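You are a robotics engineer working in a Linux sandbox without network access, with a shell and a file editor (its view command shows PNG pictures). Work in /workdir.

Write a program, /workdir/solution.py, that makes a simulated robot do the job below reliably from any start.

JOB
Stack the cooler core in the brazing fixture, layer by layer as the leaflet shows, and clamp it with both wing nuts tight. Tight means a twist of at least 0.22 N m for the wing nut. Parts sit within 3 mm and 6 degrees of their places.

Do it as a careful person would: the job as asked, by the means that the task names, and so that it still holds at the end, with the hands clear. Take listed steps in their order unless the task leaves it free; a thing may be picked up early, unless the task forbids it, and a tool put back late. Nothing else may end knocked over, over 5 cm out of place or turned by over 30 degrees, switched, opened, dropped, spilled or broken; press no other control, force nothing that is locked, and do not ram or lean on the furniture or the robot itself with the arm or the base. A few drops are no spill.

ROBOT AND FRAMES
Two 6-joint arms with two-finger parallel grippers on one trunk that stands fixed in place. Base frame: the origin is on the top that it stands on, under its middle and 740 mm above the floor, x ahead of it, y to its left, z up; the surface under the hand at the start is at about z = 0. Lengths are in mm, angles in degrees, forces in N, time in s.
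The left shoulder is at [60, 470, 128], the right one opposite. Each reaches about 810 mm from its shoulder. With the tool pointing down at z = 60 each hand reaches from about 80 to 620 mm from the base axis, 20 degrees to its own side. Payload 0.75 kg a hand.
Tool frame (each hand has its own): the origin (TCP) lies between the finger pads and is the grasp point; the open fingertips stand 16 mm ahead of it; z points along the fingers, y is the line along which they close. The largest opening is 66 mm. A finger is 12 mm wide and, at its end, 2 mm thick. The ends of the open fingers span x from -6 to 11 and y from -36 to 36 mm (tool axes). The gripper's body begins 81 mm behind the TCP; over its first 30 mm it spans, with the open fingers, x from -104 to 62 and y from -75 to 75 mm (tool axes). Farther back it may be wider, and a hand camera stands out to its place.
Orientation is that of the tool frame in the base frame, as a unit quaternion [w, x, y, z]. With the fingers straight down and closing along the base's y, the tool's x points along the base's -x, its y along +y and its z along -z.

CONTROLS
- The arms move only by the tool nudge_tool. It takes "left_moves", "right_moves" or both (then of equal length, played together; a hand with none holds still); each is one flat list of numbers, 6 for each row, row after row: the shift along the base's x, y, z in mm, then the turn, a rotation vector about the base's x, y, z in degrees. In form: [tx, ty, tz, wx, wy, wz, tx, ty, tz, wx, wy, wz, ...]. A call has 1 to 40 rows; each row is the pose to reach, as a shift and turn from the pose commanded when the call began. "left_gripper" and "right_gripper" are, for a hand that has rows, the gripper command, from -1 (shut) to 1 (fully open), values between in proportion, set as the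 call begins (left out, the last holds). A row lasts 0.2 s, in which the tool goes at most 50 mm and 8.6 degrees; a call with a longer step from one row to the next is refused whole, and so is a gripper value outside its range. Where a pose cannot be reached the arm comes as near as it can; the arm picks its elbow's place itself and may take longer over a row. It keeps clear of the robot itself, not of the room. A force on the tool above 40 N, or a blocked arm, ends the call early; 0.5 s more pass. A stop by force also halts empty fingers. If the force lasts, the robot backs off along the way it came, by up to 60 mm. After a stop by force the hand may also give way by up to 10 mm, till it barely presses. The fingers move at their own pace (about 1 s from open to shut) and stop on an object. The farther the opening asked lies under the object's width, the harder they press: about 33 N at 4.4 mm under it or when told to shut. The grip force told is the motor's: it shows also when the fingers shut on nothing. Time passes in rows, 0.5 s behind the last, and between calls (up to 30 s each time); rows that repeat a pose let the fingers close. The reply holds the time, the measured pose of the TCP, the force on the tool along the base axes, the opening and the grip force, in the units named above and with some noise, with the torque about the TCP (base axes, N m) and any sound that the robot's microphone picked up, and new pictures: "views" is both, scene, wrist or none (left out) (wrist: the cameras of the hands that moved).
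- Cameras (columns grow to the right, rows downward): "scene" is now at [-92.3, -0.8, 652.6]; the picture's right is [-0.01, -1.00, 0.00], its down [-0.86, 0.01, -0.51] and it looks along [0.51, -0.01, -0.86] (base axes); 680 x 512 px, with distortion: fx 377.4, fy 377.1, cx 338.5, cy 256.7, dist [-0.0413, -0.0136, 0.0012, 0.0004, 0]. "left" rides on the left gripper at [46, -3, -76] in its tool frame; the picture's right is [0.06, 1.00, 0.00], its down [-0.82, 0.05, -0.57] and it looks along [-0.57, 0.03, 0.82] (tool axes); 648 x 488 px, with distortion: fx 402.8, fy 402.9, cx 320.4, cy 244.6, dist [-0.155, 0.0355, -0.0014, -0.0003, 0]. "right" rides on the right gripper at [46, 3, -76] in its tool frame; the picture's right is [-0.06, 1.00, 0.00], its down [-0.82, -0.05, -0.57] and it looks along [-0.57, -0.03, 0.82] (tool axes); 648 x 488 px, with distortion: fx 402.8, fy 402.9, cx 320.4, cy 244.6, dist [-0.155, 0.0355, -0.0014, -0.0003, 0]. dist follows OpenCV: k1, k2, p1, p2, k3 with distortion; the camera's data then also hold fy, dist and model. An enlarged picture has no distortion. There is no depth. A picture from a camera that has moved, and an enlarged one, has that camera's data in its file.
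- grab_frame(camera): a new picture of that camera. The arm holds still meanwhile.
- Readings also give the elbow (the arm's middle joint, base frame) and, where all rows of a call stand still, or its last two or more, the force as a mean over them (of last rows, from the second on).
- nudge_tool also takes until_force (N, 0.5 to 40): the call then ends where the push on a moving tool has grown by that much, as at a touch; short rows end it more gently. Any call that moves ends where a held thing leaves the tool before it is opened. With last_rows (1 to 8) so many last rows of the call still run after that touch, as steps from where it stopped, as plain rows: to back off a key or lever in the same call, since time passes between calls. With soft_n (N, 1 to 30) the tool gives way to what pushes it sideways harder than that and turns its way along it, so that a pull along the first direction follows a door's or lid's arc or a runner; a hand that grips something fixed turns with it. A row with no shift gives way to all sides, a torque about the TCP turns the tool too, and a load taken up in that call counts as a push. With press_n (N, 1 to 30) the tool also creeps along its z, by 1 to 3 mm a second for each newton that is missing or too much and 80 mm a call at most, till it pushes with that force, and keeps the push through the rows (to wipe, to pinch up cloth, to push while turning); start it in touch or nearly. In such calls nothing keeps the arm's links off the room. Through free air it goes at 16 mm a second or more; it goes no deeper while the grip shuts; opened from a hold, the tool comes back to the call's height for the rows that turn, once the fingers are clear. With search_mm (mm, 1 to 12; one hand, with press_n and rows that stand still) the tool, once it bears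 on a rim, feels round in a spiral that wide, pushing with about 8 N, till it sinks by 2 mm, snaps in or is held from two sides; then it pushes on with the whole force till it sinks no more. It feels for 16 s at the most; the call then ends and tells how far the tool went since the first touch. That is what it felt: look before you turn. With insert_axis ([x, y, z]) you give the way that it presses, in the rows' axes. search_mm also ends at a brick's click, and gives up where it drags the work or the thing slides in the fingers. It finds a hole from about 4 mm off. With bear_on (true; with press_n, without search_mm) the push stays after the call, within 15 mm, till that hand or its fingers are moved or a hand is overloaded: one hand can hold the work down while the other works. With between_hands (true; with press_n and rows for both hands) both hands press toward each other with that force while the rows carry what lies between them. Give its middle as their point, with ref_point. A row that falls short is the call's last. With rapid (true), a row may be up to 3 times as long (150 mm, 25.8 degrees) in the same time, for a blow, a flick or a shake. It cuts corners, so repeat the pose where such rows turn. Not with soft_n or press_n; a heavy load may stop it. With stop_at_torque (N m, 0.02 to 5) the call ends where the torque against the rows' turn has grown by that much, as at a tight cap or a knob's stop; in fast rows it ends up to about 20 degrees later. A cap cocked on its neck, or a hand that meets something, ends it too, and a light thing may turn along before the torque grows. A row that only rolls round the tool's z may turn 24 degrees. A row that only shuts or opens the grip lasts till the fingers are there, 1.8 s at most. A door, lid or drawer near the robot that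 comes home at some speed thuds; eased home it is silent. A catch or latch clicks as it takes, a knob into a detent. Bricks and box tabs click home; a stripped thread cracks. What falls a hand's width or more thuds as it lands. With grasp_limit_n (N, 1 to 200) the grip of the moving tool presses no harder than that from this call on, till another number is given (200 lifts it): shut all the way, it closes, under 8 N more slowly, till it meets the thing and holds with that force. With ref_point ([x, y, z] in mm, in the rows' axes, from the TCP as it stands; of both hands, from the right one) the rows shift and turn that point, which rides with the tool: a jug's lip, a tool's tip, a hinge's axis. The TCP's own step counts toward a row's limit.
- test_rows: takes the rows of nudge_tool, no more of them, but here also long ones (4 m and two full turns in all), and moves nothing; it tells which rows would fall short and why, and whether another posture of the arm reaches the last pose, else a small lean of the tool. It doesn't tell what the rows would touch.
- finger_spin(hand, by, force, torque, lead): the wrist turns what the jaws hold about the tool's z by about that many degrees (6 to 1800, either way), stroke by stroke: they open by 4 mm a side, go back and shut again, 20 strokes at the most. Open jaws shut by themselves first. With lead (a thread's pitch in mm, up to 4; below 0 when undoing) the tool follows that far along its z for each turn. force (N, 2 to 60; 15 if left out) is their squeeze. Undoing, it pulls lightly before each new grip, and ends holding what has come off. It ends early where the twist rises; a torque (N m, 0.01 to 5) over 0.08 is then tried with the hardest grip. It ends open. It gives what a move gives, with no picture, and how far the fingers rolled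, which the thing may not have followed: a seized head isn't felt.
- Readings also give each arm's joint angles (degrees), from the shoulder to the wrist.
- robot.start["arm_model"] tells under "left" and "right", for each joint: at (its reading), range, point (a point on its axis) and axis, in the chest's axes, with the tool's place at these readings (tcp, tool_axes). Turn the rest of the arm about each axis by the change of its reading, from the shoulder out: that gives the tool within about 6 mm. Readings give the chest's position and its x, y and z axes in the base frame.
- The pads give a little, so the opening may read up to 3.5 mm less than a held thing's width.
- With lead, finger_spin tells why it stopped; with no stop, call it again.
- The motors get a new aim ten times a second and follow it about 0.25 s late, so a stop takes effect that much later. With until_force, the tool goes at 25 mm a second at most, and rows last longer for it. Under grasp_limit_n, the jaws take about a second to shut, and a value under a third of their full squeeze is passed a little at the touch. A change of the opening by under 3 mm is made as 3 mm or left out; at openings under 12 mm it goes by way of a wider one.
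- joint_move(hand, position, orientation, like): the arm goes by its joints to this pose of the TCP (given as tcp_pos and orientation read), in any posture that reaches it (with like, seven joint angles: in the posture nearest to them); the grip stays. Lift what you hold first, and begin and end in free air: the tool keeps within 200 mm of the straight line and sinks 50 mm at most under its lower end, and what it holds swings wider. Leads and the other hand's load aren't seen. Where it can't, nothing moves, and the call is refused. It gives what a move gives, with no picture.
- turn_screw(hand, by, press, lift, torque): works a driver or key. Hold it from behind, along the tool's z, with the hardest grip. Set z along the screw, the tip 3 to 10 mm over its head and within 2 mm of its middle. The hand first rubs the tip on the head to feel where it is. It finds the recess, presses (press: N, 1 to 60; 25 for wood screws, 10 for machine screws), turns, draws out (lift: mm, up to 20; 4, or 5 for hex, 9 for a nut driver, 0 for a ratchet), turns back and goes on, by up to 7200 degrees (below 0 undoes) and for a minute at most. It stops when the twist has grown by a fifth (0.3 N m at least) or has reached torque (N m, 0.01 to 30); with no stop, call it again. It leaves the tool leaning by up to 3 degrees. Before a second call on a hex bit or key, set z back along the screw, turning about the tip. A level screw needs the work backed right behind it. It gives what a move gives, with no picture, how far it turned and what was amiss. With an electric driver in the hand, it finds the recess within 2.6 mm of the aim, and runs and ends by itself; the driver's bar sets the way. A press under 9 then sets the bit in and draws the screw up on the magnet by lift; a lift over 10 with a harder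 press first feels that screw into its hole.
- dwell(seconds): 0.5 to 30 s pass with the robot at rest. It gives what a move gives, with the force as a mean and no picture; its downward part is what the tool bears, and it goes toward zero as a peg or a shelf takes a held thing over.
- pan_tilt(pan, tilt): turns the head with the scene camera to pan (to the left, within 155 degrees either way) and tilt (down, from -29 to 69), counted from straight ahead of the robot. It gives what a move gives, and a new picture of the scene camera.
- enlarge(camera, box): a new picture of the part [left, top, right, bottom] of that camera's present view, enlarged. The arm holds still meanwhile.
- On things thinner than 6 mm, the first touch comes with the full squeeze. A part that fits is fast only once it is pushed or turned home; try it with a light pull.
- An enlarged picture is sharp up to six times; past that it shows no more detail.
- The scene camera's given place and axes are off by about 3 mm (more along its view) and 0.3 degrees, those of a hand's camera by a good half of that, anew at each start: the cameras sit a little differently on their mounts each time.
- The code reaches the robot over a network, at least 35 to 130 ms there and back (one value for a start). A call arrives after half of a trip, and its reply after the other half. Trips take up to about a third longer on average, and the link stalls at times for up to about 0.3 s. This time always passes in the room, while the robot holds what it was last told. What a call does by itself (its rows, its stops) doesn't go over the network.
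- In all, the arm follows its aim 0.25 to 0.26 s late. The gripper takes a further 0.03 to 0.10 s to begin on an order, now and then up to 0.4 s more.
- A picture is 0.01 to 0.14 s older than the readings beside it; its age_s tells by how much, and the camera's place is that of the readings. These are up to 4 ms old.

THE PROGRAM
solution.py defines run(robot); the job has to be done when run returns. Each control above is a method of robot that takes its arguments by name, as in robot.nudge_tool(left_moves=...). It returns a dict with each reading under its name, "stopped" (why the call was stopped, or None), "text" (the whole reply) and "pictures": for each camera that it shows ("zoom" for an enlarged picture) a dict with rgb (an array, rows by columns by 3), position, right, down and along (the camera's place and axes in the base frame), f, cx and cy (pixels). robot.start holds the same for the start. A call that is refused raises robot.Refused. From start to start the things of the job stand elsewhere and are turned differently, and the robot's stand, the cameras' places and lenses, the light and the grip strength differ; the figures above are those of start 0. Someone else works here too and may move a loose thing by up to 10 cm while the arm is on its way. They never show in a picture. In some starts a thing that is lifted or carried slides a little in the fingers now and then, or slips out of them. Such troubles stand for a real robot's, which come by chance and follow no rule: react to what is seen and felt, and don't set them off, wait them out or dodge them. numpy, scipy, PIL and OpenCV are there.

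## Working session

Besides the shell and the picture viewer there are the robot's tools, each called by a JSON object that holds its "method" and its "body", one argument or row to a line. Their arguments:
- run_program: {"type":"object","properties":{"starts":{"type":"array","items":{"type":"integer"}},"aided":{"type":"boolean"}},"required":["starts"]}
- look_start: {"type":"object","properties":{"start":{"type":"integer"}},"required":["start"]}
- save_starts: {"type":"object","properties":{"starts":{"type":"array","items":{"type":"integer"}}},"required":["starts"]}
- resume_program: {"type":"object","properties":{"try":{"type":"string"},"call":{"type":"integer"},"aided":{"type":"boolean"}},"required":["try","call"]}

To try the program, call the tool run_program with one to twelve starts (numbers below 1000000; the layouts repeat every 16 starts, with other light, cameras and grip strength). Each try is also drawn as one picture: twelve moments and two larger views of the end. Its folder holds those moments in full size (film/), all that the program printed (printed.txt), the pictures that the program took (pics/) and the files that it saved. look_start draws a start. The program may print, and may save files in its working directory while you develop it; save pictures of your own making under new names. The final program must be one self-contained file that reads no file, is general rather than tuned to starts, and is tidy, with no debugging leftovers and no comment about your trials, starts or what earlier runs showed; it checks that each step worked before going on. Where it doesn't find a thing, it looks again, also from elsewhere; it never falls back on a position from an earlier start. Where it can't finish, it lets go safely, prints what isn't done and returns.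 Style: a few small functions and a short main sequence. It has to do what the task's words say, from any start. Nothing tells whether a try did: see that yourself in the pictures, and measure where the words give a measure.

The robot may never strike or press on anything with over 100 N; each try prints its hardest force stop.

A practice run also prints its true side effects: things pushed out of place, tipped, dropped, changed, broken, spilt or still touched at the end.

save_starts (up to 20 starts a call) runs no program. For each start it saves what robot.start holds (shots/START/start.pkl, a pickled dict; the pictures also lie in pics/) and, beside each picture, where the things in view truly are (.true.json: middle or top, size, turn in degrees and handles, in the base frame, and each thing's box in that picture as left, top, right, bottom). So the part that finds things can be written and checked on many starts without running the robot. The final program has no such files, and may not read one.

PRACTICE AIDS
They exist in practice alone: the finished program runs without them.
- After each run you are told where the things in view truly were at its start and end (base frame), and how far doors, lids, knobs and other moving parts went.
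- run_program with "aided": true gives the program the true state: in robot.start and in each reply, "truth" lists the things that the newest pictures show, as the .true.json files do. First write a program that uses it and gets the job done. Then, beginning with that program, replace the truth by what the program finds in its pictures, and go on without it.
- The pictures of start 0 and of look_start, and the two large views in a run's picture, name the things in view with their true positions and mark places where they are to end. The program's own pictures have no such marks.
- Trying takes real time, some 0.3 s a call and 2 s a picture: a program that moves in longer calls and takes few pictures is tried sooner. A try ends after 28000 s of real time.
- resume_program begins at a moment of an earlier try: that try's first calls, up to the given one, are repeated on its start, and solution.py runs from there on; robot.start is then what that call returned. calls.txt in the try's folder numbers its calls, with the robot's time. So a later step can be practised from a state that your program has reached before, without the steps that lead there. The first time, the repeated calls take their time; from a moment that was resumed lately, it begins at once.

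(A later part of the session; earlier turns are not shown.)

```bash
cd /workdir; cat src/30_vision.py src/40_survey.py
```

```text
# ---------------------------------------------------------------- fitting edges in pictures

class View:
    """One picture with its lens and the camera's pose as the robot tells it."""

    def __init__(self, picture):
        self.image = cv2.GaussianBlur(picture['rgb'].astype(np.float32), (0, 0), 0.6)
        self.size = np.array(self.image.shape[1::-1])
        self.focal = np.array([picture['f'], picture.get('fy', picture['f'])])
        self.centre = np.array([picture['cx'], picture['cy']])
        self.lens = picture.get('dist', [0] * 5)
        self.pose = from_axes([picture['right'], picture['down'], picture['along']], picture['position'])
        self.open = np.ones(self.image.shape[:2], np.uint8)

    def pixels(self, points):
        """Where points of the camera's frame show."""
        x, y = np.moveaxis(np.clip(points[..., :2] / np.maximum(points[..., 2:], 1), -1.4, 1.4), -1, 0)
        k1, k2, p1, p2, _ = self.lens
        r2 = x * x + y * y
        gain = 1 + k1 * r2 + k2 * r2 * r2 + 2 * p1 * y + 2 * p2 * x
        return np.stack([x * gain + p2 * r2, y * gain + p1 * r2], -1) * self.focal + self.centre

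    def margin(self, pixels):
        return np.minimum(pixels, self.size - 1 - pixels).min(-1)

    def sees(self, pixels):
        seen = self.margin(pixels) > 4
        seen[seen] = self.open[tuple(pixels[seen].round().astype(int).T[::-1])] > 0
        return seen

    def colours(self, pixels):
        return cv2.remap(self.image, pixels.astype(np.float32), None, cv2.INTER_LINEAR,
                         borderMode=cv2.BORDER_REPLICATE)

    def cover(self, points, rim):
        """Marks the image of a convex body, and a rim round it, as hidden."""
        ahead = points[points[:, 2] > 5]
        if len(ahead) > 2:
            hull = cv2.convexHull(self.pixels(ahead).round().astype(np.int32))
            cv2.fillConvexPoly(self.open, hull, 0)
            cv2.polylines(self.open, [hull], True, 0, 2 * rim)

    def edge_maps(self):
        """How much of an edge each pixel shows, for eight directions across it."""
        tone = np.log(self.image + 25)
        gx, gy = cv2.Sobel(tone, -1, 1, 0, scale=1 / 8), cv2.Sobel(tone, -1, 0, 1, scale=1 / 8)
        xx, xy, yy = [cv2.GaussianBlur((a * b).sum(2), (0, 0), 0.8) for a, b in ((gx, gx), (gx, gy), (gy, gy))]
        maps = []
        for angle in np.arange(8) * np.pi / 8:
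            c, s = float(np.cos(angle)), float(np.sin(angle))
            across = c * c * xx + 2 * c * s * xy + s * s * yy
            strength = np.sqrt(np.maximum(4 * across - 3 * (xx + yy), 0))
            maps.append(np.clip((strength - 0.012) / 0.05, 0, 1) * self.open)
        return maps

    def nearest_edges(self, pixels, normals, reach):
        """Along each normal: how far off the likeliest edge lies, and how clear it is."""
        steps = np.arange(-reach - 1, reach + 1.01, 0.5)
        lines = pixels[:, None] + steps[:, None] * normals[:, None]
        aside = normals[:, None, ::-1] * (1, -1)
        profile = sum(self.colours(lines + offset * aside) for offset in (-2, 0, 2)) / 3
        slope = np.linalg.norm(profile[:, 2:] - profile[:, :-2], axis=2) / (profile.mean((1, 2))[:, None] + 25)
        before, at, after, steps = slope[:, :-2], slope[:, 1:-1], slope[:, 2:], steps[2:-2]
        merit = ((at >= before) & (at > after)) * np.minimum(at, 0.12) * np.exp(-1.4 * (steps / reach) ** 2)
        best = np.arange(len(pixels)), merit.argmax(1)
        before, at, after = before[best], at[best], after[best]
        fine = 0.25 * np.clip((before - after) / np.minimum(before - 2 * at + after, -1e-6), -1, 1)
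        return steps[best[1]] + fine, np.clip((at - 0.012) / 0.04, 0, 1) * (merit[best] > 0)


def expected_edges(view, scene, x, spacing):
    """The edge points that a scene should show: pixels, normals, derivatives by x, and whose they are.

    scene(x) lists (shape, pose in the camera's frame, weight); a weight of 0 only hides the others.
    """
    items = scene(x)
    own, owner, tangents = [], [], []
    for k, (shape, pose, weight) in enumerate(items):
        if weight:
            eye = inverse(pose)[:3, 3]
            points, along = shape.outline(eye, spacing / weight * max(np.linalg.norm(eye), 90) / view.focal[0])
            own.append(points)
            owner.append(np.full(len(points), k))
            tangents.append(along @ pose[:3, :3].T)
    own, owner, tangents = np.vstack(own), np.concatenate(owner), np.vstack(tangents)

    def placed(items):
        poses = np.array([pose for _, pose, _ in items])[owner]
        return np.einsum('nij,nj->ni', poses[:, :3, :3], own) + poses[:, :3, 3]

    points = placed(items)
    seen = view.sees(view.pixels(points)) & (points[:, 2] > 20)
    for shape, pose, _ in items:
        back = inverse(pose)
        seen[seen] = ~shape.hides(back[:3, 3], apply(back, points[seen]))
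    own, owner, points = own[seen], owner[seen], points[seen]
    pixels = view.pixels(points)
    normals = (view.pixels(points + 0.1 * tangents[seen]) - pixels)[:, ::-1] * (-1, 1)
    normals /= np.linalg.norm(normals, axis=1, keepdims=True) + 1e-9
    slopes = np.stack([(view.pixels(placed(scene(x + step))) - pixels) / 0.01 for step in np.eye(len(x)) / 100], -1)
    return pixels, normals, slopes, owner


def search(view, scene, prior, tolerances=(12, 8, 5, 3, 2)):
    """A rough fit from afar: many guesses at x, the best of which breed while the tolerance shrinks."""
    size = len(prior)
    pixels, normals, slopes, _ = expected_edges(view, scene, np.zeros(size), 8)
    if len(pixels) < 10:
        return np.zeros(size)
    random = np.random.default_rng(0)
    some = random.permutation(len(pixels))[:300]
    pixels, normals, slopes = pixels[some], normals[some], slopes[some]
    direction = np.round(np.arctan2(normals[:, 1], normals[:, 0]) / np.pi * 8).astype(int) % 8
    stiffness, effect = np.linalg.inv(prior), np.einsum('nij,nik->jk', slopes, slopes) / len(slopes)
    guesses = random.normal(size=(4000, size)) @ np.linalg.cholesky(prior).T * 1.3
    sharp = view.edge_maps()
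    for tolerance in tolerances:
        disc = cv2.getStructuringElement(cv2.MORPH_ELLIPSE, (tolerance // 2 * 2 + 1,) * 2)
        maps = np.stack([cv2.GaussianBlur(cv2.dilate(m, disc), (0, 0), tolerance / 2) for m in sharp])
        jitter = np.linalg.cholesky(np.linalg.inv(effect * size / tolerance ** 2 + 4 * stiffness))
        for _ in range(2):
            shifts = (guesses @ slopes.reshape(-1, size).T).reshape(len(guesses), -1, 2)
            at = np.clip(pixels + shifts + 0.5, 0, view.size - 1).astype(int)
            merit = maps[direction, at[..., 1], at[..., 0]].mean(1) - 0.003 * (guesses @ stiffness * guesses).sum(1)
            best = guesses[np.argsort(-merit)[:80]]
            guesses = np.vstack([best, np.repeat(best, 20, 0) + random.normal(size=(1600, size)) @ jitter.T])
    return best[0]


class Fit:
    """The x, drawn toward 0 by its prior covariance, that lays scenes on the edges of their views."""

    def __init__(self, shots, prior, guess=None, reaches=(5, 3, 2, 2)):
        self.x = np.zeros(len(prior)) if guess is None else guess
        stiffness = np.linalg.inv(prior)
        for reach in reaches:
            rows = [self.measure(view, scene, reach) for view, scene in shots]
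            slopes, offsets, clear, self.owner = (np.concatenate(part) for part in zip(*rows))
            step = np.zeros(len(prior))
            for _ in range(6):
                weights = clear / (1 + ((offsets - slopes @ step) / (0.3 * reach)) ** 2) ** 2 / 4
                information = slopes.T @ (slopes * weights[:, None]) + stiffness
                step = np.linalg.solve(information, slopes.T @ (weights * offsets) - stiffness @ self.x)
            self.x = self.x + step
        self.covariance = np.linalg.inv(information)
        self.matched, self.slopes = clear * (np.abs(offsets - slopes @ step) < 1.2), slopes

    def measure(self, view, scene, reach):
        pixels, normals, slopes, owner = expected_edges(view, scene, self.x, 7)
        offsets, clear = view.nearest_edges(pixels, normals, reach) if len(pixels) else (owner, owner)
        return np.einsum('ni,nij->nj', normals, slopes), offsets, clear, owner

    def quality(self, item=None):
        """The share of the expected edges that were found, of all items or of one."""
        mine = self.matched if item is None else self.matched[self.owner == item]
        return mine.sum() / max(len(mine), 12)

    def support(self, unknowns):
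        """The least share that was found of the edges that tell one of these unknowns."""
        telling = self.slopes[:, unknowns] ** 2
        return (self.matched @ telling / (telling.sum(0) + 1)).min()


def match_crests(view, fin):
    """A fin's edges repeat, so it is shifted in its plane till its crests cover the bright stripes that show."""
    axis, count = CRESTS[fin.kind]
    order, cell = [axis, 1 - axis, 2], fin.size[axis] / (count + 0.5) / 12
    comb = np.zeros((12 * count - 11, round(fin.size[1 - axis] / cell)), np.float32)
    comb[::12] = 1
    across, along = ((np.arange(size + 80) - (size + 79) / 2) * cell for size in comb.shape)
    points = np.stack(np.broadcast_arrays(across[:, None], along, fin.size[2]), -1)[..., order]
    pixels = view.pixels(apply(inverse(view.pose) @ fin.pose, points))
    tone, seen = np.log(view.colours(pixels).mean(2) + 25), view.sees(pixels)
    stripes = cv2.dilate(tone - (np.roll(tone, 6, 0) + np.roll(tone, -6, 0)) / 2, np.ones((3, 1))) * seen
    usual = np.maximum(cv2.dilate(cv2.blur(cv2.dilate(stripes, np.ones((13, 1))), (15, 25)), np.ones((25, 25))), 0.1)
    merit = cv2.matchTemplate(np.float32((np.clip(stripes / usual, 0, 1) - 0.35) * seen), comb, cv2.TM_CCORR)
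    shifts = np.moveaxis(np.indices(merit.shape), 0, -1).reshape(-1, 2) * cell - 40 * cell
    best = shifts[np.argmax(merit.ravel() - 0.03 * (shifts ** 2).sum(1))]
    fin.pose = fin.pose @ frame(np.r_[best, 0][order])


def locate(view, thing, doubt, screens=(), must_tell=(0, 1)):
    """Corrects a thing's pose by a view. Gives the doubt that is left, or None if the thing doesn't show there."""
    back = inverse(view.pose)
    screens = [(other.shape, back @ other.pose, 0) for other in screens if other is not thing]

    def scene(x):
        return [(thing.shape, back @ moved(thing.pose, x), 1), *screens]
    fit = Fit([(view, scene)], doubt, search(view, scene, doubt))
    if fit.quality() < 0.45 or fit.support(must_tell) < 0.25:
        return None
    thing.pose = moved(thing.pose, fit.x)
    if thing.kind in CRESTS:
        match_crests(view, thing)
    return fit.covariance

# ---------------------------------------------------------------- the table as the head camera sees it

MAP_CORNER, MAP_SIZE, MAP_HEIGHT = np.array([-80, -600]), (800, 1240), 5.0
WANTED = {'fixture': 1, 'graphite block': 1, 'thick plate': 2, 'thin sheet': 2, 'wide fin': 2, 'pressure bar': 1,
          'narrow fin': 1, 'long bar': 2, 'short bar': 4, 'wing nut': 2}
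ROBOT = [(0, 0, [(25, 50), (700, 30)]), *[(60, y, [(10, 108), (75, 70), (250, 58)]) for y in (-470, 470)]]


def cells(points):
    """Indices into a map, which has one cell to the square mm."""
    return tuple(np.clip(points[..., :2] - MAP_CORNER + 0.5, 0, np.subtract(MAP_SIZE, 1)).astype(int).T)


def paint(image, points, value, corner=MAP_CORNER):
    hull = cv2.convexHull(((points[:, 1::-1] - corner[::-1]) * 16).round().astype(np.int32))
    cv2.fillConvexPoly(image, hull, value, cv2.LINE_8, 4)


def grown(image, by):
    return cv2.dilate(image, cv2.getStructuringElement(cv2.MORPH_ELLIPSE, (2 * by + 1,) * 2))


class TopView:
    """The head camera's pictures laid flat on the table, with where they differ from its bare top."""

    def __init__(self, views):
        self.views, self.eye = views, views[0].pose[:3, 3]
        layers = np.array([self.laid_flat(view) for view in views])
        best = np.take_along_axis(layers, layers[..., 3:].argmax(0)[None], 0)[0]
        seen, self.light = best[..., 3] > 0, best[..., :3].mean(2)
        tint = cv2.GaussianBlur(best[..., :3] / (3 * self.light[..., None] + 3), (0, 0), 0.7)
        bare = np.median(tint[seen], axis=0)
        for _ in range(2):
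            plain = seen & (np.abs(tint - bare).sum(2) < 0.05)
            bare = self.smooth(tint * plain[..., None]) / self.smooth(plain)[..., None]
        self.filled = np.where(seen, np.clip((np.abs(tint - bare).sum(2) - 0.035) / 0.04, 0, 1), 1).astype(np.float32)
        self.light /= self.smooth(self.light * plain) / self.smooth(plain)
        wide = cv2.distanceTransform((self.filled > 0.3).astype(np.uint8), cv2.DIST_L2, 5) > 66
        bulky = cv2.distanceTransform(1 - wide.astype(np.uint8), cv2.DIST_L2, 5) < 70
        self.filled[bulky] *= 0.4
        self.unknown = self.filled.copy()

    @staticmethod
    def laid_flat(view):
        plane = inverse(view.pose) @ frame((*MAP_CORNER, MAP_HEIGHT))
        lens = np.c_[np.r_[np.diag(view.focal), [[0, 0]]], np.r_[view.centre, 1]]
        margin = view.margin(np.indices(view.size).T).astype(np.float32)
        return cv2.warpPerspective(np.dstack([view.image, margin]), lens @ plane[:3, [1, 0, 3]], MAP_SIZE[::-1],
                                   flags=cv2.INTER_LINEAR | cv2.WARP_INVERSE_MAP)

    @staticmethod
    def smooth(image):
        small = cv2.resize(image.astype(np.float32), None, fx=0.05, fy=0.05, interpolation=cv2.INTER_AREA)
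        return cv2.resize(cv2.GaussianBlur(small, (0, 0), 3), MAP_SIZE[::-1]) + 1e-6

    def silhouette(self, kind, pose):
        """A thing's image in the map: the window that it lies in, and the masks of all of it and of its top."""
        def image(points):
            rays = apply(pose, points) - self.eye
            return self.eye + rays * (MAP_HEIGHT - self.eye[2]) / rays[:, 2:]
        points = image(SHAPES[kind].points)
        low, high = np.array(cells(points.min(0) - 10)), np.array(cells(points.max(0) + 10)) + 1
        whole, top = np.zeros((2, *(high - low)), np.uint8)
        for body in SHAPES[kind].bodies:
            paint(whole, image(body), 1, MAP_CORNER + low)
            paint(top, image(body[body[:, 2] > 0.4 * body[:, 2].max()]), 1, MAP_CORNER + low)
        return np.s_[low[0]:high[0], low[1]:high[1]], whole, top

    def likeness(self, kind, pose, filled=None):
        """Near 1 where a thing of that kind fills its image and has bare table round it."""
        window, whole, top = self.silhouette(kind, pose)
        filled = (self.unknown if filled is None else filled)[window]
        inside = min(cv2.mean(filled, part)[0] for part in (top, top & grown(1 - top, 4)))
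        return inside - cv2.mean(filled, grown(whole, 6) - grown(whole, 1))[0]

    def merit(self, kind, pose):
        """The likeness, less a fine for a wrong tone: the graphite is darker than the table, the plates lighter."""
        window, _, top = self.silhouette(kind, pose)
        lighter = np.median(self.light[window][top > 0]) - 0.95
        wrong = lighter if kind == 'graphite block' else -lighter if kind in ON_RACK else 0
        return self.likeness(kind, pose) - np.clip(wrong, 0, 0.3)

    def explain(self, thing):
        window, whole, _ = self.silhouette(thing.kind, thing.pose)
        self.unknown[window][grown(whole, 3) > 0] = 0

    def proposals(self, kind):
        """The places (x, y, yaw) where a box of that kind's size fits best."""
        length, width = np.array(SIZES[kind][:2]) // 4 * 2 + 1
        small = cv2.resize(self.unknown, None, fx=0.5, fy=0.5, interpolation=cv2.INTER_AREA)
        found, rise = [], (RACK_TOP * (kind in ON_RACK) + SIZES[kind][2] / 2 - MAP_HEIGHT) / self.eye[2]
        for yaw in range(0, 180, 5):
            turn = cv2.getRotationMatrix2D(np.divide(small.shape[::-1], 2), -yaw, 1)
            turn[:, 2] += 370 - np.divide(small.shape[::-1], 2)
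            turned = cv2.warpAffine(small, turn, (740, 740), borderValue=1)
            box, near, far = (cv2.boxFilter(turned, -1, (int(width + rim), int(length + rim)), normalize=False)
                              for rim in (0, 2, 10))
            merit = box / (length * width) - (far - near) / (8 * (length + width + 12))
            for i, j in np.argwhere((merit > 0.3) & (merit == cv2.dilate(merit, np.ones((9, 9))))):
                place = 2 * (cv2.invertAffineTransform(turn) @ (j, i, 1))[::-1] + MAP_CORNER + 0.5
                found.append((merit[i, j], *(place + (self.eye[:2] - place) * rise), yaw))
        best = []
        for _, *place in sorted(found, reverse=True):
            inside = np.abs(place[:2] - MAP_CORNER - np.divide(MAP_SIZE, 2)) < np.divide(MAP_SIZE, 2) - 30
            if len(best) < 14 and inside.all() and all(np.hypot(*np.subtract(place, other)[:2]) > 25 for other in best):
                best.append(place)
        return best

    def settle(self, kind, place):
        """The pose near a place at which a thing of that kind fits its image best."""
        def pose(x):
            return flat(x[0], x[1], RACK_TOP * (kind in ON_RACK), x[2])

        def unlike(x):
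            return -self.likeness(kind, pose(x), self.filled)
        if kind == 'wing nut':
            place = min((np.add(place, (*shift, turn)) for shift in product((-6, 0, 6), repeat=2)
                         for turn in range(0, 180, 20)), key=unlike)
        simplex = np.vstack([np.zeros(3), np.diag([4, 4, 300 / max(SIZES[kind])])]) + place
        options = {'initial_simplex': simplex, 'xatol': 0.3, 'fatol': 0.01}
        return pose(minimize(unlike, place, method='Nelder-Mead', options=options).x)

    def tallest_unknown(self):
        """For each place, how tall something unexplained may stand there and still fit the picture."""
        there = cv2.morphologyEx((self.unknown > 0.3).astype(np.uint8), cv2.MORPH_OPEN, np.ones((7, 7)))
        solid, heights = there, there * np.float32(15)
        for height in range(15, 200, 10):
            scale = (self.eye[2] - MAP_HEIGHT) / (self.eye[2] - height)
            stretch = np.c_[np.eye(2) * scale, (self.eye[:2] - MAP_CORNER)[::-1] * (1 - scale)]
            solid = solid & cv2.warpAffine(there, stretch, MAP_SIZE[::-1], borderValue=1,
                                           flags=cv2.INTER_NEAREST | cv2.WARP_INVERSE_MAP)
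            heights += solid * np.float32(10)
        heights[:45 - MAP_CORNER[0]] = 0
        for x, y, rings in ROBOT:
            paint(heights, circle(x, y, 0, rings[0][1] + 15), 0)
        return heights


def missing(things):
    """The kinds of which there are too few, each as often as it lacks."""
    return [kind for kind, count in WANTED.items() for _ in range(count - sum(t.kind == kind for t in things))]


def take_stock(top, things):
    """Keeps the things that still lie where they did, and finds those that are missing."""
    things = [t for t in things if t.stacked or t.kind == 'fixture' or top.likeness(t.kind, t.pose) > 0.6]
    for thing in things:
        top.explain(thing)
    for group in (SIZES.keys() - {'short bar', 'wing nut'}, {'short bar', 'wing nut'}):
        found = [Thing(kind, top.settle(kind, place))
                 for kind in sorted(group & set(missing(things))) for place in top.proposals(kind)]
        while found := [t for t in found if t.kind in missing(things) and top.merit(t.kind, t.pose) > 0.45]:
            best = max(found, key=lambda t: top.merit(t.kind, t.pose))
            found.remove(best)
            if top.merit(best.kind, best.pose) + sharpen(top.views, best) > 1.25:
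                things.append(best)
                top.explain(best)
    return things


def head_shots(views, things, poses):
    """The views that show one of the things, each with its scene; poses(x) gives the map's and the things'."""
    def scene(view):
        def items(x):
            world, places = poses(x)
            back = inverse(view.pose) @ world
            return [(thing.shape, back @ place, 1) for thing, place in zip(things, places)]
        return items
    middles = np.array([thing.pose[:3, 3] for thing in things])
    return [(view, scene(view)) for view in views
            if view.margin(view.pixels(apply(inverse(view.pose), middles))).max() > -40]


def sharpen(views, thing):
    """Shifts and turns a thing on its support till its edges fit; gives the share of them that was found."""
    def pose(x):
        return thing.pose @ flat(x[0], x[1], 0, x[2])
    shots = head_shots(views, [thing], lambda x: (np.eye(4), [pose(x)]))
    if not shots:
        return 0
    fit = Fit(shots, spread(2, 2, 3), reaches=(3, 2, 2))
    thing.pose = pose(fit.x)
    return fit.quality()


class Head:
    """The scene camera. It keeps one aim, so that all its pictures share one error."""

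    TILES = [(left, top, left + 240, top + 181) for top in (108, 282) for left in (10, 220, 430)]

    def __init__(self, robot):
        self.robot, self.correction = robot, np.eye(4)
        self.whole = View(robot.pan_tilt(pan=0, tilt=58)['pictures']['scene'])

    def enlarged(self, box):
        view = View(self.robot.enlarge(camera='scene', box=[int(edge) for edge in box])['pictures']['zoom'])
        view.pose = self.correction @ view.pose
        return view

    def tiles(self):
        return [self.enlarged(box) for box in self.TILES]

    def close_up(self, points):
        pixels = self.whole.pixels(apply(inverse(self.correction @ self.whole.pose), points))
        half = self.whole.size * max((np.ptp(pixels, axis=0) / self.whole.size).max() + 0.02, 1 / 6) / 2
        middle = np.clip((pixels.min(0) + pixels.max(0)) / 2, half, self.whole.size - half)
        return self.enlarged([*(middle - half), *(middle + half)])

    def level(self, views, things):
        """Corrects the camera's height and lean, and the views', so that the big things have their known sizes."""
        things = [thing for thing in things if 'fin' not in thing.kind and thing.size[0] > 100]
        eye = views[0].pose[:3, 3]

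        def poses(x):
            error = frame(eye) @ frame((0, 0, x[0]), (x[1], x[2], 0)) @ frame(-eye)
            places = []
            for thing, (dx, dy, dz, turn) in zip(things, x[3:].reshape(-1, 4)):
                seen, ray = apply(error, thing.pose[:3, 3]), error[:3, :3] @ (thing.pose[:3, 3] - eye)
                middle = seen + ray * (thing.pose[2, 3] + dz - seen[2]) / ray[2]
                places.append(flat(*(middle + (dx, dy, 0)), yaw_of(thing.pose) + turn))
            return inverse(error), places
        prior = spread(6, 0.4, 0.4, *[(2, 2, 3 if thing.kind in ON_RACK else 0.1, 2) for thing in things])
        self.correction = inverse(poses(Fit(head_shots(views, things, poses), prior).x)[0])
        for view in views:
            view.pose = self.correction @ view.pose
```

```bash
cd /workdir; cat src/50_arm.py
```

```text
# ---------------------------------------------------------------- the arms

DOWN = frame(turn=(0, 180, 0))
JOINTS = [0, 1, 3, 4, 5, 6]
WAIST, SHOULDER, ELBOW, ROLL, PITCH, SPIN = range(6)
FULL_GAP = 66.0
SCATTER = np.array([0.06, 0.12, 0.08, 0.08, 0.08, 0.08])
STIFFNESS = np.array([150, 150, 150, 20, 20, 20])  # N m a radian


def pointing_down(x, y, z, yaw=0, lean=0):
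    return flat(x, y, z, yaw) @ DOWN @ frame(turn=(0, lean, 0))


class Chain:
    """An arm's links, as its model tells them."""

    def __init__(self, model, chest):
        self.zero, self.limits, self.axes = (np.array(model[key])[JOINTS] for key in ('at', 'range', 'axis'))
        self.limits[ELBOW, 0] = 19
        self.axes /= np.linalg.norm(self.axes, axis=1, keepdims=True)
        self.pivots = np.array(model['point'])[JOINTS] + chest
        self.tool = from_axes(model['tool_axes'], np.add(model['tcp'], chest))
        self.sense = np.sign(self.axes[SPIN] @ self.tool[:3, 2])

    def motion(self, joints):
        """The tool's pose, and its shift and turn along the base's axes for a degree of each joint."""
        pose, axes, pivots = np.eye(4), [], []
        for axis, pivot, angle in zip(self.axes, self.pivots, joints - self.zero):
            axes.append(pose[:3, :3] @ axis)
            pivots.append(apply(pose, pivot))
            link = frame(turn=axis * angle)
            link[:3, 3] = pivot - link[:3, :3] @ pivot
            pose = pose @ link
        pose = pose @ self.tool
        return pose, np.c_[np.radians(np.cross(axes, pose[:3, 3] - pivots)), axes].T

    def pose(self, joints):
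        return self.motion(joints)[0]

    def solve(self, pose, joints=None):
        """The joints for a pose, next to the given ones or else with the elbow up; None if out of reach."""
        if joints is None:
            bearing = pose[:3, 3] - self.pivots[WAIST]
            joints = np.array([np.degrees(np.arctan2(bearing[1], bearing[0])) * self.axes[WAIST, 2], 10, 80, 0, 80, 0])
            start = self.pose(joints)
            joints[SPIN] = step_between(start, pose)[5] * self.sense
        for _ in range(25):
            now, slopes = self.motion(joints)
            step = np.linalg.solve(slopes.T @ slopes + 1e-4 * np.eye(6), slopes.T @ row_between(now, pose))
            joints = joints + step * min(1, 25 / (np.abs(step).max() + 1e-9))
            if np.abs(step).max() < 1e-3:
                return joints
        return None


class Arm:
    """One arm with its gripper and camera. Its poses are the true ones, in the head camera's map.

    The errors of its readings are six joint offsets, a shift of its foot and six of the camera's mount.
    A joint rests anywhere between two lags behind its aim, and moves only once the aim has passed one.
    """

    def __init__(self, robot, hand):
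        self.robot, self.hand, self.side = robot, hand, 1 if hand == 'left' else -1
        self.chain = Chain(robot.start['arm_model'][hand], robot.start['chest position'])
        self.errors, self.doubt = np.zeros(15), spread(1.5, 1.5, 1.5, 2.5, 2.5, 2, [3] * 3, [1.5] * 3, [0.2] * 3)
        self.lags = np.array([(-0.12, 0.18), (-0.05, 0.55), (0, 0.75), (-0.12, 0.2), (-0.2, 0.15), (-0.15, 0.2)])
        self.held, self.grip, self.halted = None, None, False
        self.read(robot.start)
        self.aim = self.joints
        self.mount = inverse(self.chain.tool) @ View(robot.start['pictures'][hand]).pose

    def read(self, reply):
        self.reply, self.gap = reply, reply[f'{self.hand}_finger_gap']
        told = frame(reply[f'{self.hand}_tcp_pos'])
        told[:3, :3] = Rotation.from_quat(np.roll(reply[f'{self.hand}_orientation'], -1)).as_matrix()
        joints = np.array(reply[f'{self.hand}_joint angles'])[JOINTS]
        pose, slopes = self.chain.motion(joints)
        self.joints = joints + np.linalg.solve(slopes.T @ slopes + np.eye(6), slopes.T @ row_between(pose, told))

    def pose_at(self, joints, errors=None):
        errors = self.errors if errors is None else errors
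        return frame(errors[6:9]) @ self.chain.pose(joints + errors[:6])

    @property
    def pose(self):
        return self.pose_at(self.joints)

    def joints_for(self, pose, near=None):
        """The readings at which the tool truly has that pose; None if it can't, with room to spare."""
        joints = self.chain.solve(frame(-self.errors[6:9]) @ pose, None if near is None else near + self.errors[:6])
        if joints is None:
            return None
        joints -= self.errors[:6]
        if near is None:
            joints[SPIN] = (joints[SPIN] + 180) % 360 - 180
        room = np.minimum(joints - self.chain.limits[:, 0], self.chain.limits[:, 1] - joints)
        return joints if (room > (6 if near is None else 1)).all() else None

    def need(self, pose, near=None):
        joints = self.joints_for(pose, near)
        if joints is None:
            raise Trouble(f'the {self.hand} arm does not reach {pose[:3, 3].round()}')
        return joints

    # ------------------------------------------------------------ moving

    def sag(self, joints):
        """How far each joint yields to a weight of 1 N on the tool."""
        return -np.degrees(np.degrees(self.chain.motion(joints)[1][2]) / 1000 / STIFFNESS)

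    def lags_at(self, joints):
        """How far each joint rests behind its aim after a turn up and down; both grow with the load."""
        own = np.sin(np.radians(joints[SHOULDER] + np.array([11.3, joints[ELBOW]]))) @ (0.61, 0.375)
        carried = self.sag(joints) * (GRIPS[self.held.kind][2] if self.held else 0)
        return self.lags + np.outer(np.arange(6) == SHOULDER, (0.45, 2.6)) * own + carried[:, None]

    def send(self, aims, **options):
        """Plays a list of joint aims, one row each. Gives why the robot stopped, or None."""
        for first in range(0, len(aims), 20):
            start, part = self.chain.pose(self.aim), aims[first:first + 20]
            rows = np.array([row_between(start, self.chain.pose(aim)) for aim in part])
            for before, turn in zip(rows[:, 3:], rows[1:, 3:]):
                if np.linalg.norm(turn - before) > 180:
                    turn -= 360 * turn / np.linalg.norm(turn)
            self.read(self.robot.nudge_tool(**{f'{self.hand}_moves': rows.ravel().tolist()}, **options))
            self.aim = part[-1]
            if stopped := self.reply['stopped']:
                self.aim, self.halted = self.joints, True
                return stopped
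        return None

    def jump(self, joints):
        """Goes by the joints to an aim that is told outright, so that the aim is known again."""
        pose = self.chain.pose(joints)
        self.read(self.robot.joint_move(
            hand=self.hand, position=pose[:3, 3].tolist(), like=np.insert(joints, 2, 0).tolist(),
            orientation=np.roll(Rotation.from_matrix(pose[:3, :3]).as_quat(), 1).tolist()))
        self.aim, self.halted = joints, False

    def follow(self, path, push=None, **options):
        """Leads the joints along a path of readings with their lags taken up, then slackens the aim against creep.

        Where the tool may touch something, push is how hard it bears down, in N. Elsewhere, what is
        left of the way tells how the lags have changed.
        """
        turns = np.diff(np.vstack([self.joints, path]), axis=0)
        moving = np.abs(turns).sum(0) > 0.04
        edge = np.arange(6), (turns[-2:].sum(0) < 0).astype(int)
        slack = self.lags_at(path[-1]).mean(1)
        lag, taut = self.joints - self.aim, np.where(moving, self.lags_at(path[-1])[edge], slack)
        taut -= self.sag(path[-1]) * (push or 0)
        shares = np.minimum(np.arange(1, len(path) + 1) / np.ceil(len(path) / 3), 1)
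        aims = [joints - lag - (taut - lag) * share for joints, share in zip(path, shares)]
        if stopped := self.send(aims + [aims[-1]] * 3 + [path[-1] - slack], **options):
            raise Trouble(f'the {self.hand} arm was stopped: {stopped}')
        if push is None and not self.halted:
            left = np.clip(self.joints - path[-1], -1, 1) * moving
            self.lags += 0.25 * left[:, None]
            self.lags[edge] += 0.35 * left

    def line(self, goal, pace):
        """The joints along a straight line to a pose, eased at both ends, with rows of up to pace mm."""
        start, row = self.pose, row_between(self.pose, goal)
        count = int(np.ceil(1.57 * max(np.linalg.norm(row[:3]) / pace, np.linalg.norm(row[3:]) / 7)))
        path = [self.joints]
        for share in eased(count):
            pose = frame(turn=row[3:] * share) @ start
            pose[:3, 3] = start[:3, 3] + row[:3] * share
            path.append(self.need(pose, path[-1]))
        return path[1:]

    def glide(self, goal, pace=25, **options):
        self.follow(self.line(goal, pace), **options)

    def swing(self, start, end):
        """The joints on the way between two postures, never lower than the line between the tool's heights."""
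        ends = self.pose_at(start), self.pose_at(end)
        poses = [self.pose_at(start + (end - start) * share) for share in np.linspace(0, 1, 9)]
        rows = np.array([row_between(a, b) for a, b in zip(poses, poses[1:])])
        size = max(np.linalg.norm(rows[:, :3], axis=1).max() / 40, np.linalg.norm(rows[:, 3:], axis=1).max() / 7)
        path = []
        for share in eased(int(np.ceil(1.57 * 8 * size))):
            joints = start + (end - start) * share
            pose = self.pose_at(joints)
            lack = ends[0][2, 3] * (1 - share) + ends[1][2, 3] * share - pose[2, 3]
            higher = self.joints_for(raised(pose, lack), joints) if lack > 0.1 else None
            path.append(joints if higher is None else higher)
        return path

    def travel(self, goal, **options):
        self.follow(self.swing(self.joints, self.need(goal)), **options)

    def trim(self, goal, within=0.6, rounds=4, **options):
        """Nudges those joints that bring the fingertips nearest to their goal in spite of their scatter."""
        weights = np.array([1, 1, 0.25, 0.5, 0.5, 1])
        for _ in range(rounds):
            error = row_between(self.pose @ frame(TIP), goal @ frame(TIP)) * weights
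            if np.linalg.norm(error) < within:
                break
            slopes = self.chain.motion(self.joints + self.errors[:6])[1]
            slopes[:3] += np.radians(np.cross(slopes[3:].T, self.pose[:3, :3] @ TIP)).T
            slopes *= weights[:, None]
            steps = [np.linalg.lstsq(slopes * moving, error, rcond=None)[0] for moving in product((0, 1), repeat=6)]
            step = min(steps[1:], key=lambda step: np.sum((slopes @ step - error) ** 2)
                       + np.sum((slopes * SCATTER * (np.abs(step) > 1e-6)) ** 2))
            self.follow([self.joints + step], **options)

    def reach(self, goal, pace=25, **options):
        self.glide(goal, pace, **options)
        self.trim(goal)

    def roll(self, angle, pace, **options):
        """Waits for the jaws, then turns the wrist alone about the tool's z. Gives why the robot stopped, or None."""
        turns = np.r_[0, 0, np.linspace(0, angle, int(np.ceil(abs(angle) / pace)) + 1), angle]
        return self.send(list(self.aim + np.outer(turns * self.chain.sense, np.arange(6) == SPIN)), **options)

    def set_gap(self, gap, **options):
        self.send([self.aim] * 2, **self.jaws(gap), **options)

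    def jaws(self, gap):
        return {f'{self.hand}_gripper': float(np.clip(2 * gap / FULL_GAP - 1, -1, 1))}

    def park(self):
        joints = self.need(pointing_down(230, 520 * self.side, 260))
        if np.abs(joints - self.joints).max() > 8:
            self.follow(self.swing(self.joints, joints))
            self.jump(self.aim)

    def stretch(self, poses):
        """How far the wrist is from the shoulder at a pose."""
        return np.linalg.norm(poses[..., :3, 3] - 200 * poses[..., :3, 2] - self.chain.pivots[SHOULDER], axis=-1)

    # ------------------------------------------------------------ seeing

    def camera(self, errors=None):
        """The hand camera's pose in the tool's frame."""
        errors = self.errors if errors is None else errors
        return frame(errors[9:12], errors[12:]) @ self.mount

    def picture(self):
        """A picture from the hand with the fingers masked; the readings are renewed from its place."""
        view = View(self.robot.grab_frame(camera=self.hand)['pictures'][self.hand])
        self.joints = self.chain.solve(view.pose @ inverse(self.mount), self.joints)
        for body in on_jaws(FINGER, self.gap) + on_jaws(KNUCKLE, self.gap):
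            view.cover(apply(inverse(self.camera()), body), 5)
        view.pose = self.pose @ self.camera()
        return view

    def hide_in(self, view):
        """Masks the gripper in a view of the head camera."""
        for body in [*on_jaws(FINGER, self.gap), HAND_RAIL, HAND_BODY * (1, 0.35, 1)]:
            view.cover(apply(inverse(view.pose) @ self.pose, body), 6)
        return view

    def first_pictures(self):
        yield self.robot.start['pictures'][self.hand]
        yield self.robot.grab_frame(camera=self.hand)['pictures'][self.hand]

    def find_mount(self, picture):
        """Measures how the camera sits on the gripper from where the fingertips show."""
        fingers = Shape(*on_jaws(FINGER, self.gap))

        def scene(x):
            return [(fingers, inverse(self.camera(np.r_[np.zeros(9), x])), 1)]
        view, prior = View(picture), self.doubt[9:, 9:]
        view.open[250:] = 0
        fit = Fit([(view, scene)], prior, search(view, scene, prior, (8, 5, 3)))
        if fit.quality() > 0.5:
            self.errors[9:], self.doubt[9:, 9:] = fit.x, fit.covariance + spread([0.15] * 3, [0.02] * 3)
        return fit.quality() > 0.5

    def take_bearings(self, things):
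        """Compares a picture with the map and corrects the errors by it. Tells whether they matched."""
        view = self.picture()
        back = inverse(view.pose)
        slopes = np.array([step_between(view.pose, self.pose_at(self.joints, errors) @ self.camera(errors)) / 0.01
                           for errors in self.errors + np.eye(15) / 100]).T
        prior = slopes @ self.doubt @ slopes.T + spread([0.4] * 3, [0.08] * 3)
        marks = [(t.shape, back @ t.pose, 0 if 'fin' in t.kind else 1) for t in things]

        def scene(x):
            undo = inverse(frame(x[:3], x[3:]))
            return [(shape, undo @ pose, weight) for shape, pose, weight in marks]
        fit = Fit([(view, scene)], prior, search(view, scene, prior))
        if fit.quality() > 0.6:
            gain = self.doubt @ slopes.T @ np.linalg.inv(prior)
            self.errors = self.errors + gain @ fit.x
            self.doubt = self.doubt - gain @ (prior - fit.covariance) @ gain.T
        return fit.quality() > 0.6


def eased(count):
    """Shares of a way, from just past 0 to 1, that begin and end slowly."""
    return (1 - np.cos(np.linspace(0, np.pi, max(count, 1) + 1)[1:])) / 2
```

```bash
cd /workdir; cat src/60_bench.py src/70_handling.py
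```

```text
# ---------------------------------------------------------------- the bench, and where a hand fits

TRAVEL_HEIGHT, LOOK_HEIGHT = 140, 30
HALF_TURN = flat(yaw=180)


def lattice(corners, spacing):
    """Points all through a body that is given by its eight corners."""
    points = np.reshape(corners, (2, 2, 2, 3)).astype(float)
    for axis in range(3):
        ends = np.moveaxis(points, axis, 0)
        count = int(np.linalg.norm(ends[1] - ends[0], axis=-1).max() / spacing[axis]) + 2
        points = np.moveaxis(np.linspace(ends[0], ends[1], count), 0, axis)
    return points.reshape(-1, 3)


FINGER_POINTS = np.vstack([lattice(FINGER, (6, 6, 3)), lattice(KNUCKLE, (7, 7, 30))])
BODY_POINTS = np.vstack([lattice(HAND_CAMERA, (7, 7, 30)), lattice(HAND_BODY, (8, 8, 90))])


class Hold:
    """A way to grip a thing: the tool's pose in its frame, the width between the jaws, and what it costs."""

    def __init__(self, kind, offset, lean, roll=0, crosswise=False):
        self.width = SIZES[kind][not crosswise]
        self.opening = min(self.width + 14, FULL_GAP)
        roll *= np.degrees(np.arcsin(7.5 / self.opening))
        height = (4.3 if roll else GRIPS[kind][0]) + 5.15 * abs(np.sin(np.radians(lean)))
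        self.pose = (flat(yaw=90 * crosswise) @ frame((offset, 0, height), (roll, 0, 0))
                     @ pointing_down(0, 0, 0, 0, lean) @ frame(-TIP))
        self.cost = (lean / 10) ** 2 + (offset / (7 if kind == 'pressure bar' else 12)) ** 2 + 6 * bool(roll) + crosswise


def holds(kind, rough):
    """The holds that suit the fixture, or also rougher ones that only serve to bring a thing nearer; cheapest first."""
    offsets = {'wing nut': [-TIP[0]], 'short bar': [0]}.get(kind, [0, -10, 10, -20, 20])
    leans = range(-40, 41, 5) if rough else [0] if kind == 'wing nut' else range(-25, 26, 5)
    found = [Hold(kind, *choice) for choice in product(offsets, leans, (0, -1, 1) if rough else [0])]
    if rough and kind == 'short bar':
        found += [Hold(kind, offset, lean, crosswise=True) for offset, lean in product((0, -15, 15), leans)]
    return sorted(found, key=lambda hold: hold.cost)


class Bench:
    """The robot, the things of the job, and a map of how high everything stands."""

    def __init__(self, robot):
        self.arms = [Arm(robot, hand) for hand in ('left', 'right')]
        for arm in self.arms:
            arm.park()
            if not any(arm.find_mount(picture) for picture in arm.first_pictures()):
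                raise Trouble(f'the {arm.hand} camera does not show its fingers')
        self.head, self.things = Head(robot), []
        views = self.head.tiles()
        self.head.level(views, take_stock(TopView(views), []))
        self.survey(views)
        if 'fixture' in missing(self.things):
            raise Trouble('the fixture is not to be seen')
        self.fixture = next(thing for thing in self.things if thing.kind == 'fixture')
        self.check_fixture()
        for arm in self.arms:
            self.calibrate(arm)

    def survey(self, views=None):
        """Maps the table anew with both arms out of the way."""
        for arm in self.arms:
            arm.park()
        top = TopView(views or self.head.tiles())
        self.things = take_stock(top, self.things)
        self.unknown = grown(top.tallest_unknown(), 2)
        self.room = cv2.distanceTransform((np.maximum(self.unknown, self.heights()) < 100).astype(np.uint8),
                                          cv2.DIST_L2, 5)

    def close_up(self):
        return self.head.close_up(apply(self.fixture.pose, self.fixture.shape.points))

    def check_fixture(self):
        locate(self.close_up(), self.fixture, spread(1, 1, 0.3, 0.05, 0.05, 0.5), self.stack())

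    def calibrate(self, arm):
        """Lets an arm take its bearings from several sides."""
        (x, y), side = self.fixture.pose[:2, 3], arm.side
        matched = 0
        for place in [(x, y + 130 * side, 230, -90 * side, 0), (x + 140, 200 * side, 200, 0, 0),
                      (x + 30, 330 * side, 180, -90 * side, -15), (x, y + 50 * side, 150, -90 * side, 10),
                      (x + 120, 170 * side, 160, -150 * side, 0), (x + 170, 280 * side, 160, -40 * side, 15)]:
            if arm.joints_for(pointing_down(*place)) is not None:
                arm.travel(pointing_down(*place))
                matched += arm.take_bearings(self.landmarks())
        arm.park()
        if matched < 3:
            raise Trouble(f'the {arm.hand} arm did not find its bearings')

    def landmarks(self):
        return [thing for thing in self.things if thing.sure]

    def stack(self):
        return [thing for thing in self.things if thing.stacked]

    def loose(self, kind):
        return [thing for thing in self.things if thing.kind == kind and not thing.stacked]

    def heights(self, without=None):
        """The map of the robot and the known things; the stack is left out, as the fingers only meet its sides."""
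        bodies = [post(x, y, ring) for x, y, rings in ROBOT for ring in rings]
        for thing in self.things:
            if thing is not without and not thing.stacked:
                bodies += [apply(thing.pose, body) for body in thing.shape.bodies]
        heights = np.zeros(MAP_SIZE, np.float32)
        for body in sorted(bodies, key=lambda body: body[:, 2].max()):
            paint(heights, body, body[:, 2].max())
        return grown(heights, 2)

    def hover(self, arm, pose):
        """The nearest pose at travelling height, within reach, where the hand has room to turn."""
        shifts = np.array([(x, y, TRAVEL_HEIGHT - pose[2, 3]) for x, y in product(range(-200, 201, 10), repeat=2)])
        poses = np.repeat(pose[None], len(shifts), 0)
        poses[:, :3, 3] += shifts
        fine = (arm.stretch(poses) < 590) & (self.room[cells(poses[:, :3, 3] - 90 * pose[:3, 2])] > 135)
        return poses[np.argmin(np.linalg.norm(shifts, axis=1) + 1e3 * ~fine)]

    def effort(self, arm, hold, place, rise, heights):
        """What it costs an arm to come down on a place, the last part straight; inf if it can't."""
        pose = place @ hold.pose
        high = raised(pose, rise)
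        if max(arm.stretch(pose), arm.stretch(high)) > 603:
            return np.inf
        hover = self.hover(arm, high)
        postures = [arm.joints_for(p) for p in (pose, high, hover)]
        if any(joints is None for joints in postures) or np.ptp(postures, axis=0).max() > 100:
            return np.inf
        hand = np.vstack([*on_jaws(FINGER_POINTS, hold.opening), BODY_POINTS])
        way = [apply(high, hand) + share * (hover - high)[:3, 3] for share in np.linspace(0, 1, 6)]
        points = np.vstack([apply(pose, hand), *way])
        known, unknown = ((ground[cells(points)] > np.maximum(points[:, 2] - 3, 0)).sum()
                          for ground in (heights, self.unknown))
        straight = max(0, 45 - min(joints[ELBOW] for joints in postures[:2])) / 15
        return straight ** 2 + 30 * (known > 0) + known + 4 * (unknown > 0) + unknown / 50

    def plan(self, thing, start, goal, rise, rough=False):
        """The cheapest way to carry a thing between two poses: (cost, arm, hold, start, goal)."""
        best, heights = (np.inf, None, None, None, None), self.heights(without=thing)

        def easier_way_round(arm, hold, pose, rise):
            return min(((self.effort(arm, hold, place, rise, heights), place) for place in (pose, pose @ HALF_TURN)),
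                       key=lambda entry: entry[0])
        for hold, arm in product(holds(thing.kind, rough), self.arms):
            if hold.cost < best[0]:
                taking, taken = easier_way_round(arm, hold, start, LOOK_HEIGHT)
                if hold.cost + taking < best[0]:
                    leaving, left = easier_way_round(arm, hold, goal, rise)
                    if hold.cost + taking + leaving < best[0]:
                        best = hold.cost + taking + leaving, arm, hold, taken, left
        return best

    def free_spots(self, thing):
        """Bare places on the table for a thing, those that both arms reach best coming first."""
        taken = grown(np.uint8(np.maximum(self.unknown, self.heights(without=thing)) > 0), 16)
        outline = lattice(block(*thing.size), (10, 10, 99))
        spots = [flat(x, y, 0, yaw) for x, y, yaw in product(range(140, 480, 20), range(-300, 301, 20), (0, 45, 90, 135))]
        spots = [spot for spot in spots if not taken[cells(apply(spot, outline))].any()]
        return sorted(spots, key=lambda spot: max(arm.stretch(spot @ DOWN) for arm in self.arms))


# ---------------------------------------------------------------- taking, carrying and leaving things

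def approach(bench, arm, pose):
    """Brings a hand to travelling height near a pose, with the other arm out of the way."""
    for other in bench.arms:
        if other is not arm:
            other.park()
    arm.travel(bench.hover(arm, pose))


def lower(arm, goal, pace=8, within=2, **options):
    """Goes down to a pose, bearing down a little harder whenever it falls short."""
    push = 0
    for _ in range(4):
        arm.glide(goal, pace, push=push, **options)
        short = arm.pose[2, 3] - goal[2, 3]
        if short < within:
            return
        push += short / -(arm.chain.motion(arm.joints)[1][2] @ arm.sag(arm.joints))
        if push > 8:
            break
    raise Trouble(f'the {arm.hand} hand met something {short:.0f} mm too early')


def rise(bench, arm, height):
    """Goes straight up as far as the arm reaches, to that height at most, and then to travelling height."""
    for lift in np.arange(height - arm.pose[2, 3], 3, -5):
        if arm.joints_for(raised(arm.pose, lift), arm.joints) is not None:
            arm.glide(raised(arm.pose, lift), 15)
            break
    arm.glide(bench.hover(arm, arm.pose))


def look_at(bench, arm, thing, hold):
    """Brings the open hand close over a thing, and gives the thing as the hand's camera sees it."""
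    approach(bench, arm, raised(thing.pose @ hold.pose, LOOK_HEIGHT))
    arm.take_bearings(bench.landmarks())
    seen, others = Thing(thing.kind, thing.pose), [other for other in bench.things if other is not thing]
    for _ in range(3):
        aimed = seen.pose
        lower(arm, raised(aimed @ hold.pose, LOOK_HEIGHT), 25, 6, **arm.jaws(FULL_GAP))
        if locate(arm.picture(), seen, spread(4, 4, 1 if thing.sure else 3, 0.3, 0.3, 3), others) is None:
            raise Trouble(f'the {thing.kind} is not where it was')
        if np.abs(step_between(aimed, seen.pose)[[0, 1, 5]]).max() < 4:
            break
    return seen


def sort_plates(bench):
    """Tells the thick plates from the thin sheets by how high their tops lie on the rack."""
    plates, tops = [thing for thing in bench.things if not thing.sure], []
    for plate in plates:
        _, arm, hold, plate.pose, _ = bench.plan(plate, plate.pose, plate.pose, LOOK_HEIGHT)
        if arm is None:
            raise Trouble('no arm reaches one of the plates')
        seen = look_at(bench, arm, plate, hold)
        tops.append(seen.pose[2, 3] + seen.size[2])
        plate.pose = flat(*seen.pose[:2, 3], RACK_TOP, yaw_of(seen.pose))
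        rise(bench, arm, 0)
    for kind, k in zip(sorted(plate.kind for plate in plates), np.argsort(tops)[::-1]):
        plates[k].kind, plates[k].sure = kind, True


def take(bench, arm, thing, hold):
    """Grips a thing and lifts it."""
    seen = look_at(bench, arm, thing, hold)
    goal = seen.pose @ hold.pose
    arm.glide(raised(goal, 18), **arm.jaws(hold.opening))
    lower(arm, goal)
    arm.trim(goal, 1, 3, push=0)
    arm.set_gap(0, grasp_limit_n=GRIPS[thing.kind][1])
    if not -6 < arm.gap - hold.width < 2:
        raise Trouble(f'the jaws closed to {arm.gap:.0f} mm on the {thing.kind}')
    arm.held, arm.grip = thing, inverse(arm.pose) @ seen.pose
    arm.grip[1, 3] = inverse(hold.pose)[1, 3]
    rise(bench, arm, goal[2, 3] + LOOK_HEIGHT)


def check_grip(arm):
    """Measures by the hand's camera how the held thing sits in the fingers. Gives the view and the doubt left."""
    thing, view = arm.held, arm.picture()
    thing.pose = arm.pose @ arm.grip
    doubt = locate(view, thing, spread(2, 1 + 1.5 * (thing.kind == 'narrow fin'), 1.5, 0.7, 2, 0.7), must_tell=[0])
    if doubt is None:
        raise Trouble(f'the {thing.kind} does not show between the fingers')
    arm.grip = inverse(arm.pose) @ thing.pose
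    return view, doubt


def check_aim(bench, arm):
    """Measures the held thing against the fixture: a long one from the head, a short one from the hand."""
    view, doubt = check_grip(arm)
    thing, error = arm.held, spread([0.8] * 3, [0.15] * 3)
    if thing.size[0] > 100:
        locate(arm.hide_in(bench.close_up()), thing, doubt + error)
    else:
        seen = Thing('fixture', bench.fixture.pose)
        locate(view, seen, error, [thing, *bench.stack()])
        thing.pose = bench.fixture.pose @ inverse(seen.pose) @ thing.pose
    if thing.kind == 'narrow fin':
        thing.pose = frame(-arm.grip[1, 3] * arm.pose[:3, 1]) @ thing.pose
    arm.grip = inverse(arm.pose) @ thing.pose


def let_go(bench, arm, height):
    """Opens the fingers a little and draws the hand away upward."""
    arm.held.pose = arm.pose @ arm.grip
    arm.set_gap(arm.gap + 11)
    arm.held = None
    rise(bench, arm, height)


def set_down(bench, arm, spot):
    """Leaves the held thing on the table or the rack."""
    thing, goal = arm.held, spot @ inverse(arm.grip)
    approach(bench, arm, raised(goal, LOOK_HEIGHT))
    lower(arm, raised(goal, LOOK_HEIGHT), 25, 6)
    lower(arm, goal)
    let_go(bench, arm, goal[2, 3] + LOOK_HEIGHT)
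    thing.pose = flat(*thing.pose[:2, 3], spot[2, 3], yaw_of(thing.pose))


def fetch(bench, kind, goal, clearance):
    """Takes the handiest thing of a kind in a grip that suits the goal, by way of a free spot if no arm reaches both.

    Gives the arm, and the goal turned the way round that suits it.
    """
    if not bench.loose(kind):
        raise Trouble(f'no {kind} is to be seen')
    plans = [(*bench.plan(thing, thing.pose, goal, clearance), thing, False) for thing in bench.loose(kind)]
    if min(plan[0] for plan in plans) > 5 and kind != 'thin sheet':
        for thing in bench.loose(kind):
            for spot in bench.free_spots(thing)[:40:5]:
                cost, *rest = bench.plan(thing, thing.pose, spot, LOOK_HEIGHT, rough=True)
                plans.append((cost + 4 + bench.plan(thing, spot, goal, clearance)[0], *rest, thing, True))
    cost, arm, hold, start, end, thing, relay = min(plans, key=lambda plan: plan[0])
    if cost == np.inf:
        raise Trouble(f'no arm can bring the {kind} to its place')
    thing.pose = thing.home = start
    take(bench, arm, thing, hold)
    if not relay:
        return arm, end
    set_down(bench, arm, end)
    return fetch(bench, kind, goal, clearance)


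# ---------------------------------------------------------------- the stack

def plain(kind):
    return [(kind, [(0, 0, 3), (0, 0, 0)])]


def fin_layer(fin, bar, axis, place):
    """One bar, the fin slid up to it, and the other bar let down along the studs or pins into the room that is left."""
    def way(*points):
        return [(*np.multiply(axis, along), height) for along, height in points]
    return [(bar, way((place - 0.5, 3), (place - 0.5, 0))),
            (fin, way((-5.6, 2), (3, 1))),
            (bar, way((1.2 - place, 14), (-1.5 - place, 13), (-1.5 - place, 0)))]


WIDE, NARROW = fin_layer('wide fin', 'short bar', (1, 0), 75), fin_layer('narrow fin', 'long bar', (0, 1), 22)
LAYERS = [plain('thick plate'), WIDE, plain('thin sheet'), NARROW, plain('thin sheet'), WIDE, plain('thick plate'),
          plain('graphite block'), plain('pressure bar')]


def line_up(bench, arm, pose):
    """Brings the held thing to a pose just over the studs, and makes sure by the cameras that it is there."""
    approach(bench, arm, pose @ inverse(arm.grip))
    check_grip(arm)
    arm.reach(pose @ inverse(arm.grip))
    for _ in range(3):
        check_aim(bench, arm)
        error = step_between(pose, arm.pose @ arm.grip)
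        arm.trim(pose @ inverse(arm.grip))
        if np.abs(error[[0, 1, 5]] * (1, 1, 1.5)).max() < 1.2:
            return
    raise Trouble(f'the {arm.held.kind} does not come to rest over its place')


def stack_part(bench, kind, way, level, crowded):
    """Brings a part and lowers it, along points of the fixture's frame, onto the layer whose top is at that level."""
    x, y, _ = way[0]
    planned = bench.fixture.pose @ flat(x, y, level + 4 - min(GRIPS[kind][0], 0))
    arm, entry = fetch(bench, kind, planned, STUD_TOP + 1 - level)
    thing, turn = arm.held, inverse(planned) @ entry
    line_up(bench, arm, raised(entry, STUD_TOP + 1 - level))
    tips = apply(inverse(arm.grip), FINGER[[0, 4]])[:, 2].min()
    lowest = max(0, 0.7 + 10 * crowded - tips)
    poses = [bench.fixture.pose @ flat(x, y, level + max(z, lowest)) @ turn @ inverse(arm.grip) for x, y, z in way]
    lower(arm, poses[0])
    if 'bar' in kind or 'fin' in kind:
        arm.trim(poses[0], 1, 2, push=0)
    for pose in poses[1:]:
        lower(arm, pose, 3)
    let_go(bench, arm, STUD_TOP + 25)
    x, y, _ = way[-1]
    thing.pose, thing.stacked = bench.fixture.pose @ flat(x, y, level), True
    locate(arm.hide_in(bench.close_up()), thing, spread(2, 2, 1, 1, 1, 1.5), bench.stack() + [bench.fixture])


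def recover(bench):
    """Lays down what a hand still holds, draws both hands back, and maps the table anew."""
    for arm in bench.arms:
        if arm.held and arm.gap < 3:
            arm.held = None
        if arm.pose[2, 3] < TRAVEL_HEIGHT - 10:
            rise(bench, arm, STUD_TOP + 25)
        if arm.halted:
            arm.jump(arm.joints - arm.lags_at(arm.joints).mean(1))
        if arm.held:
            set_down(bench, arm, arm.held.home)
    bench.survey()


def persist(bench, step, *details):
    """Tries a step till it works, with a new look at the table after each failure."""
    for left in range(3, -1, -1):
        try:
            return step(bench, *details)
        except Trouble as trouble:
            if not left:
                raise
            print(f'Trying again: {trouble}.')
            recover(bench)


def stack_core(bench):
    """Stacks the layers in their order, and gives the level of the top."""
    if bench.fixture.pose[0, 1] < 0:
        bench.fixture.pose = bench.fixture.pose @ HALF_TURN
    persist(bench, sort_plates)
    level = BASE_TOP
    for layer in LAYERS:
        for count, (kind, way) in enumerate(layer):
            persist(bench, stack_part, kind, way, level, layer is NARROW and count > 0)
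        level += SIZES[kind][2]
    return level
```

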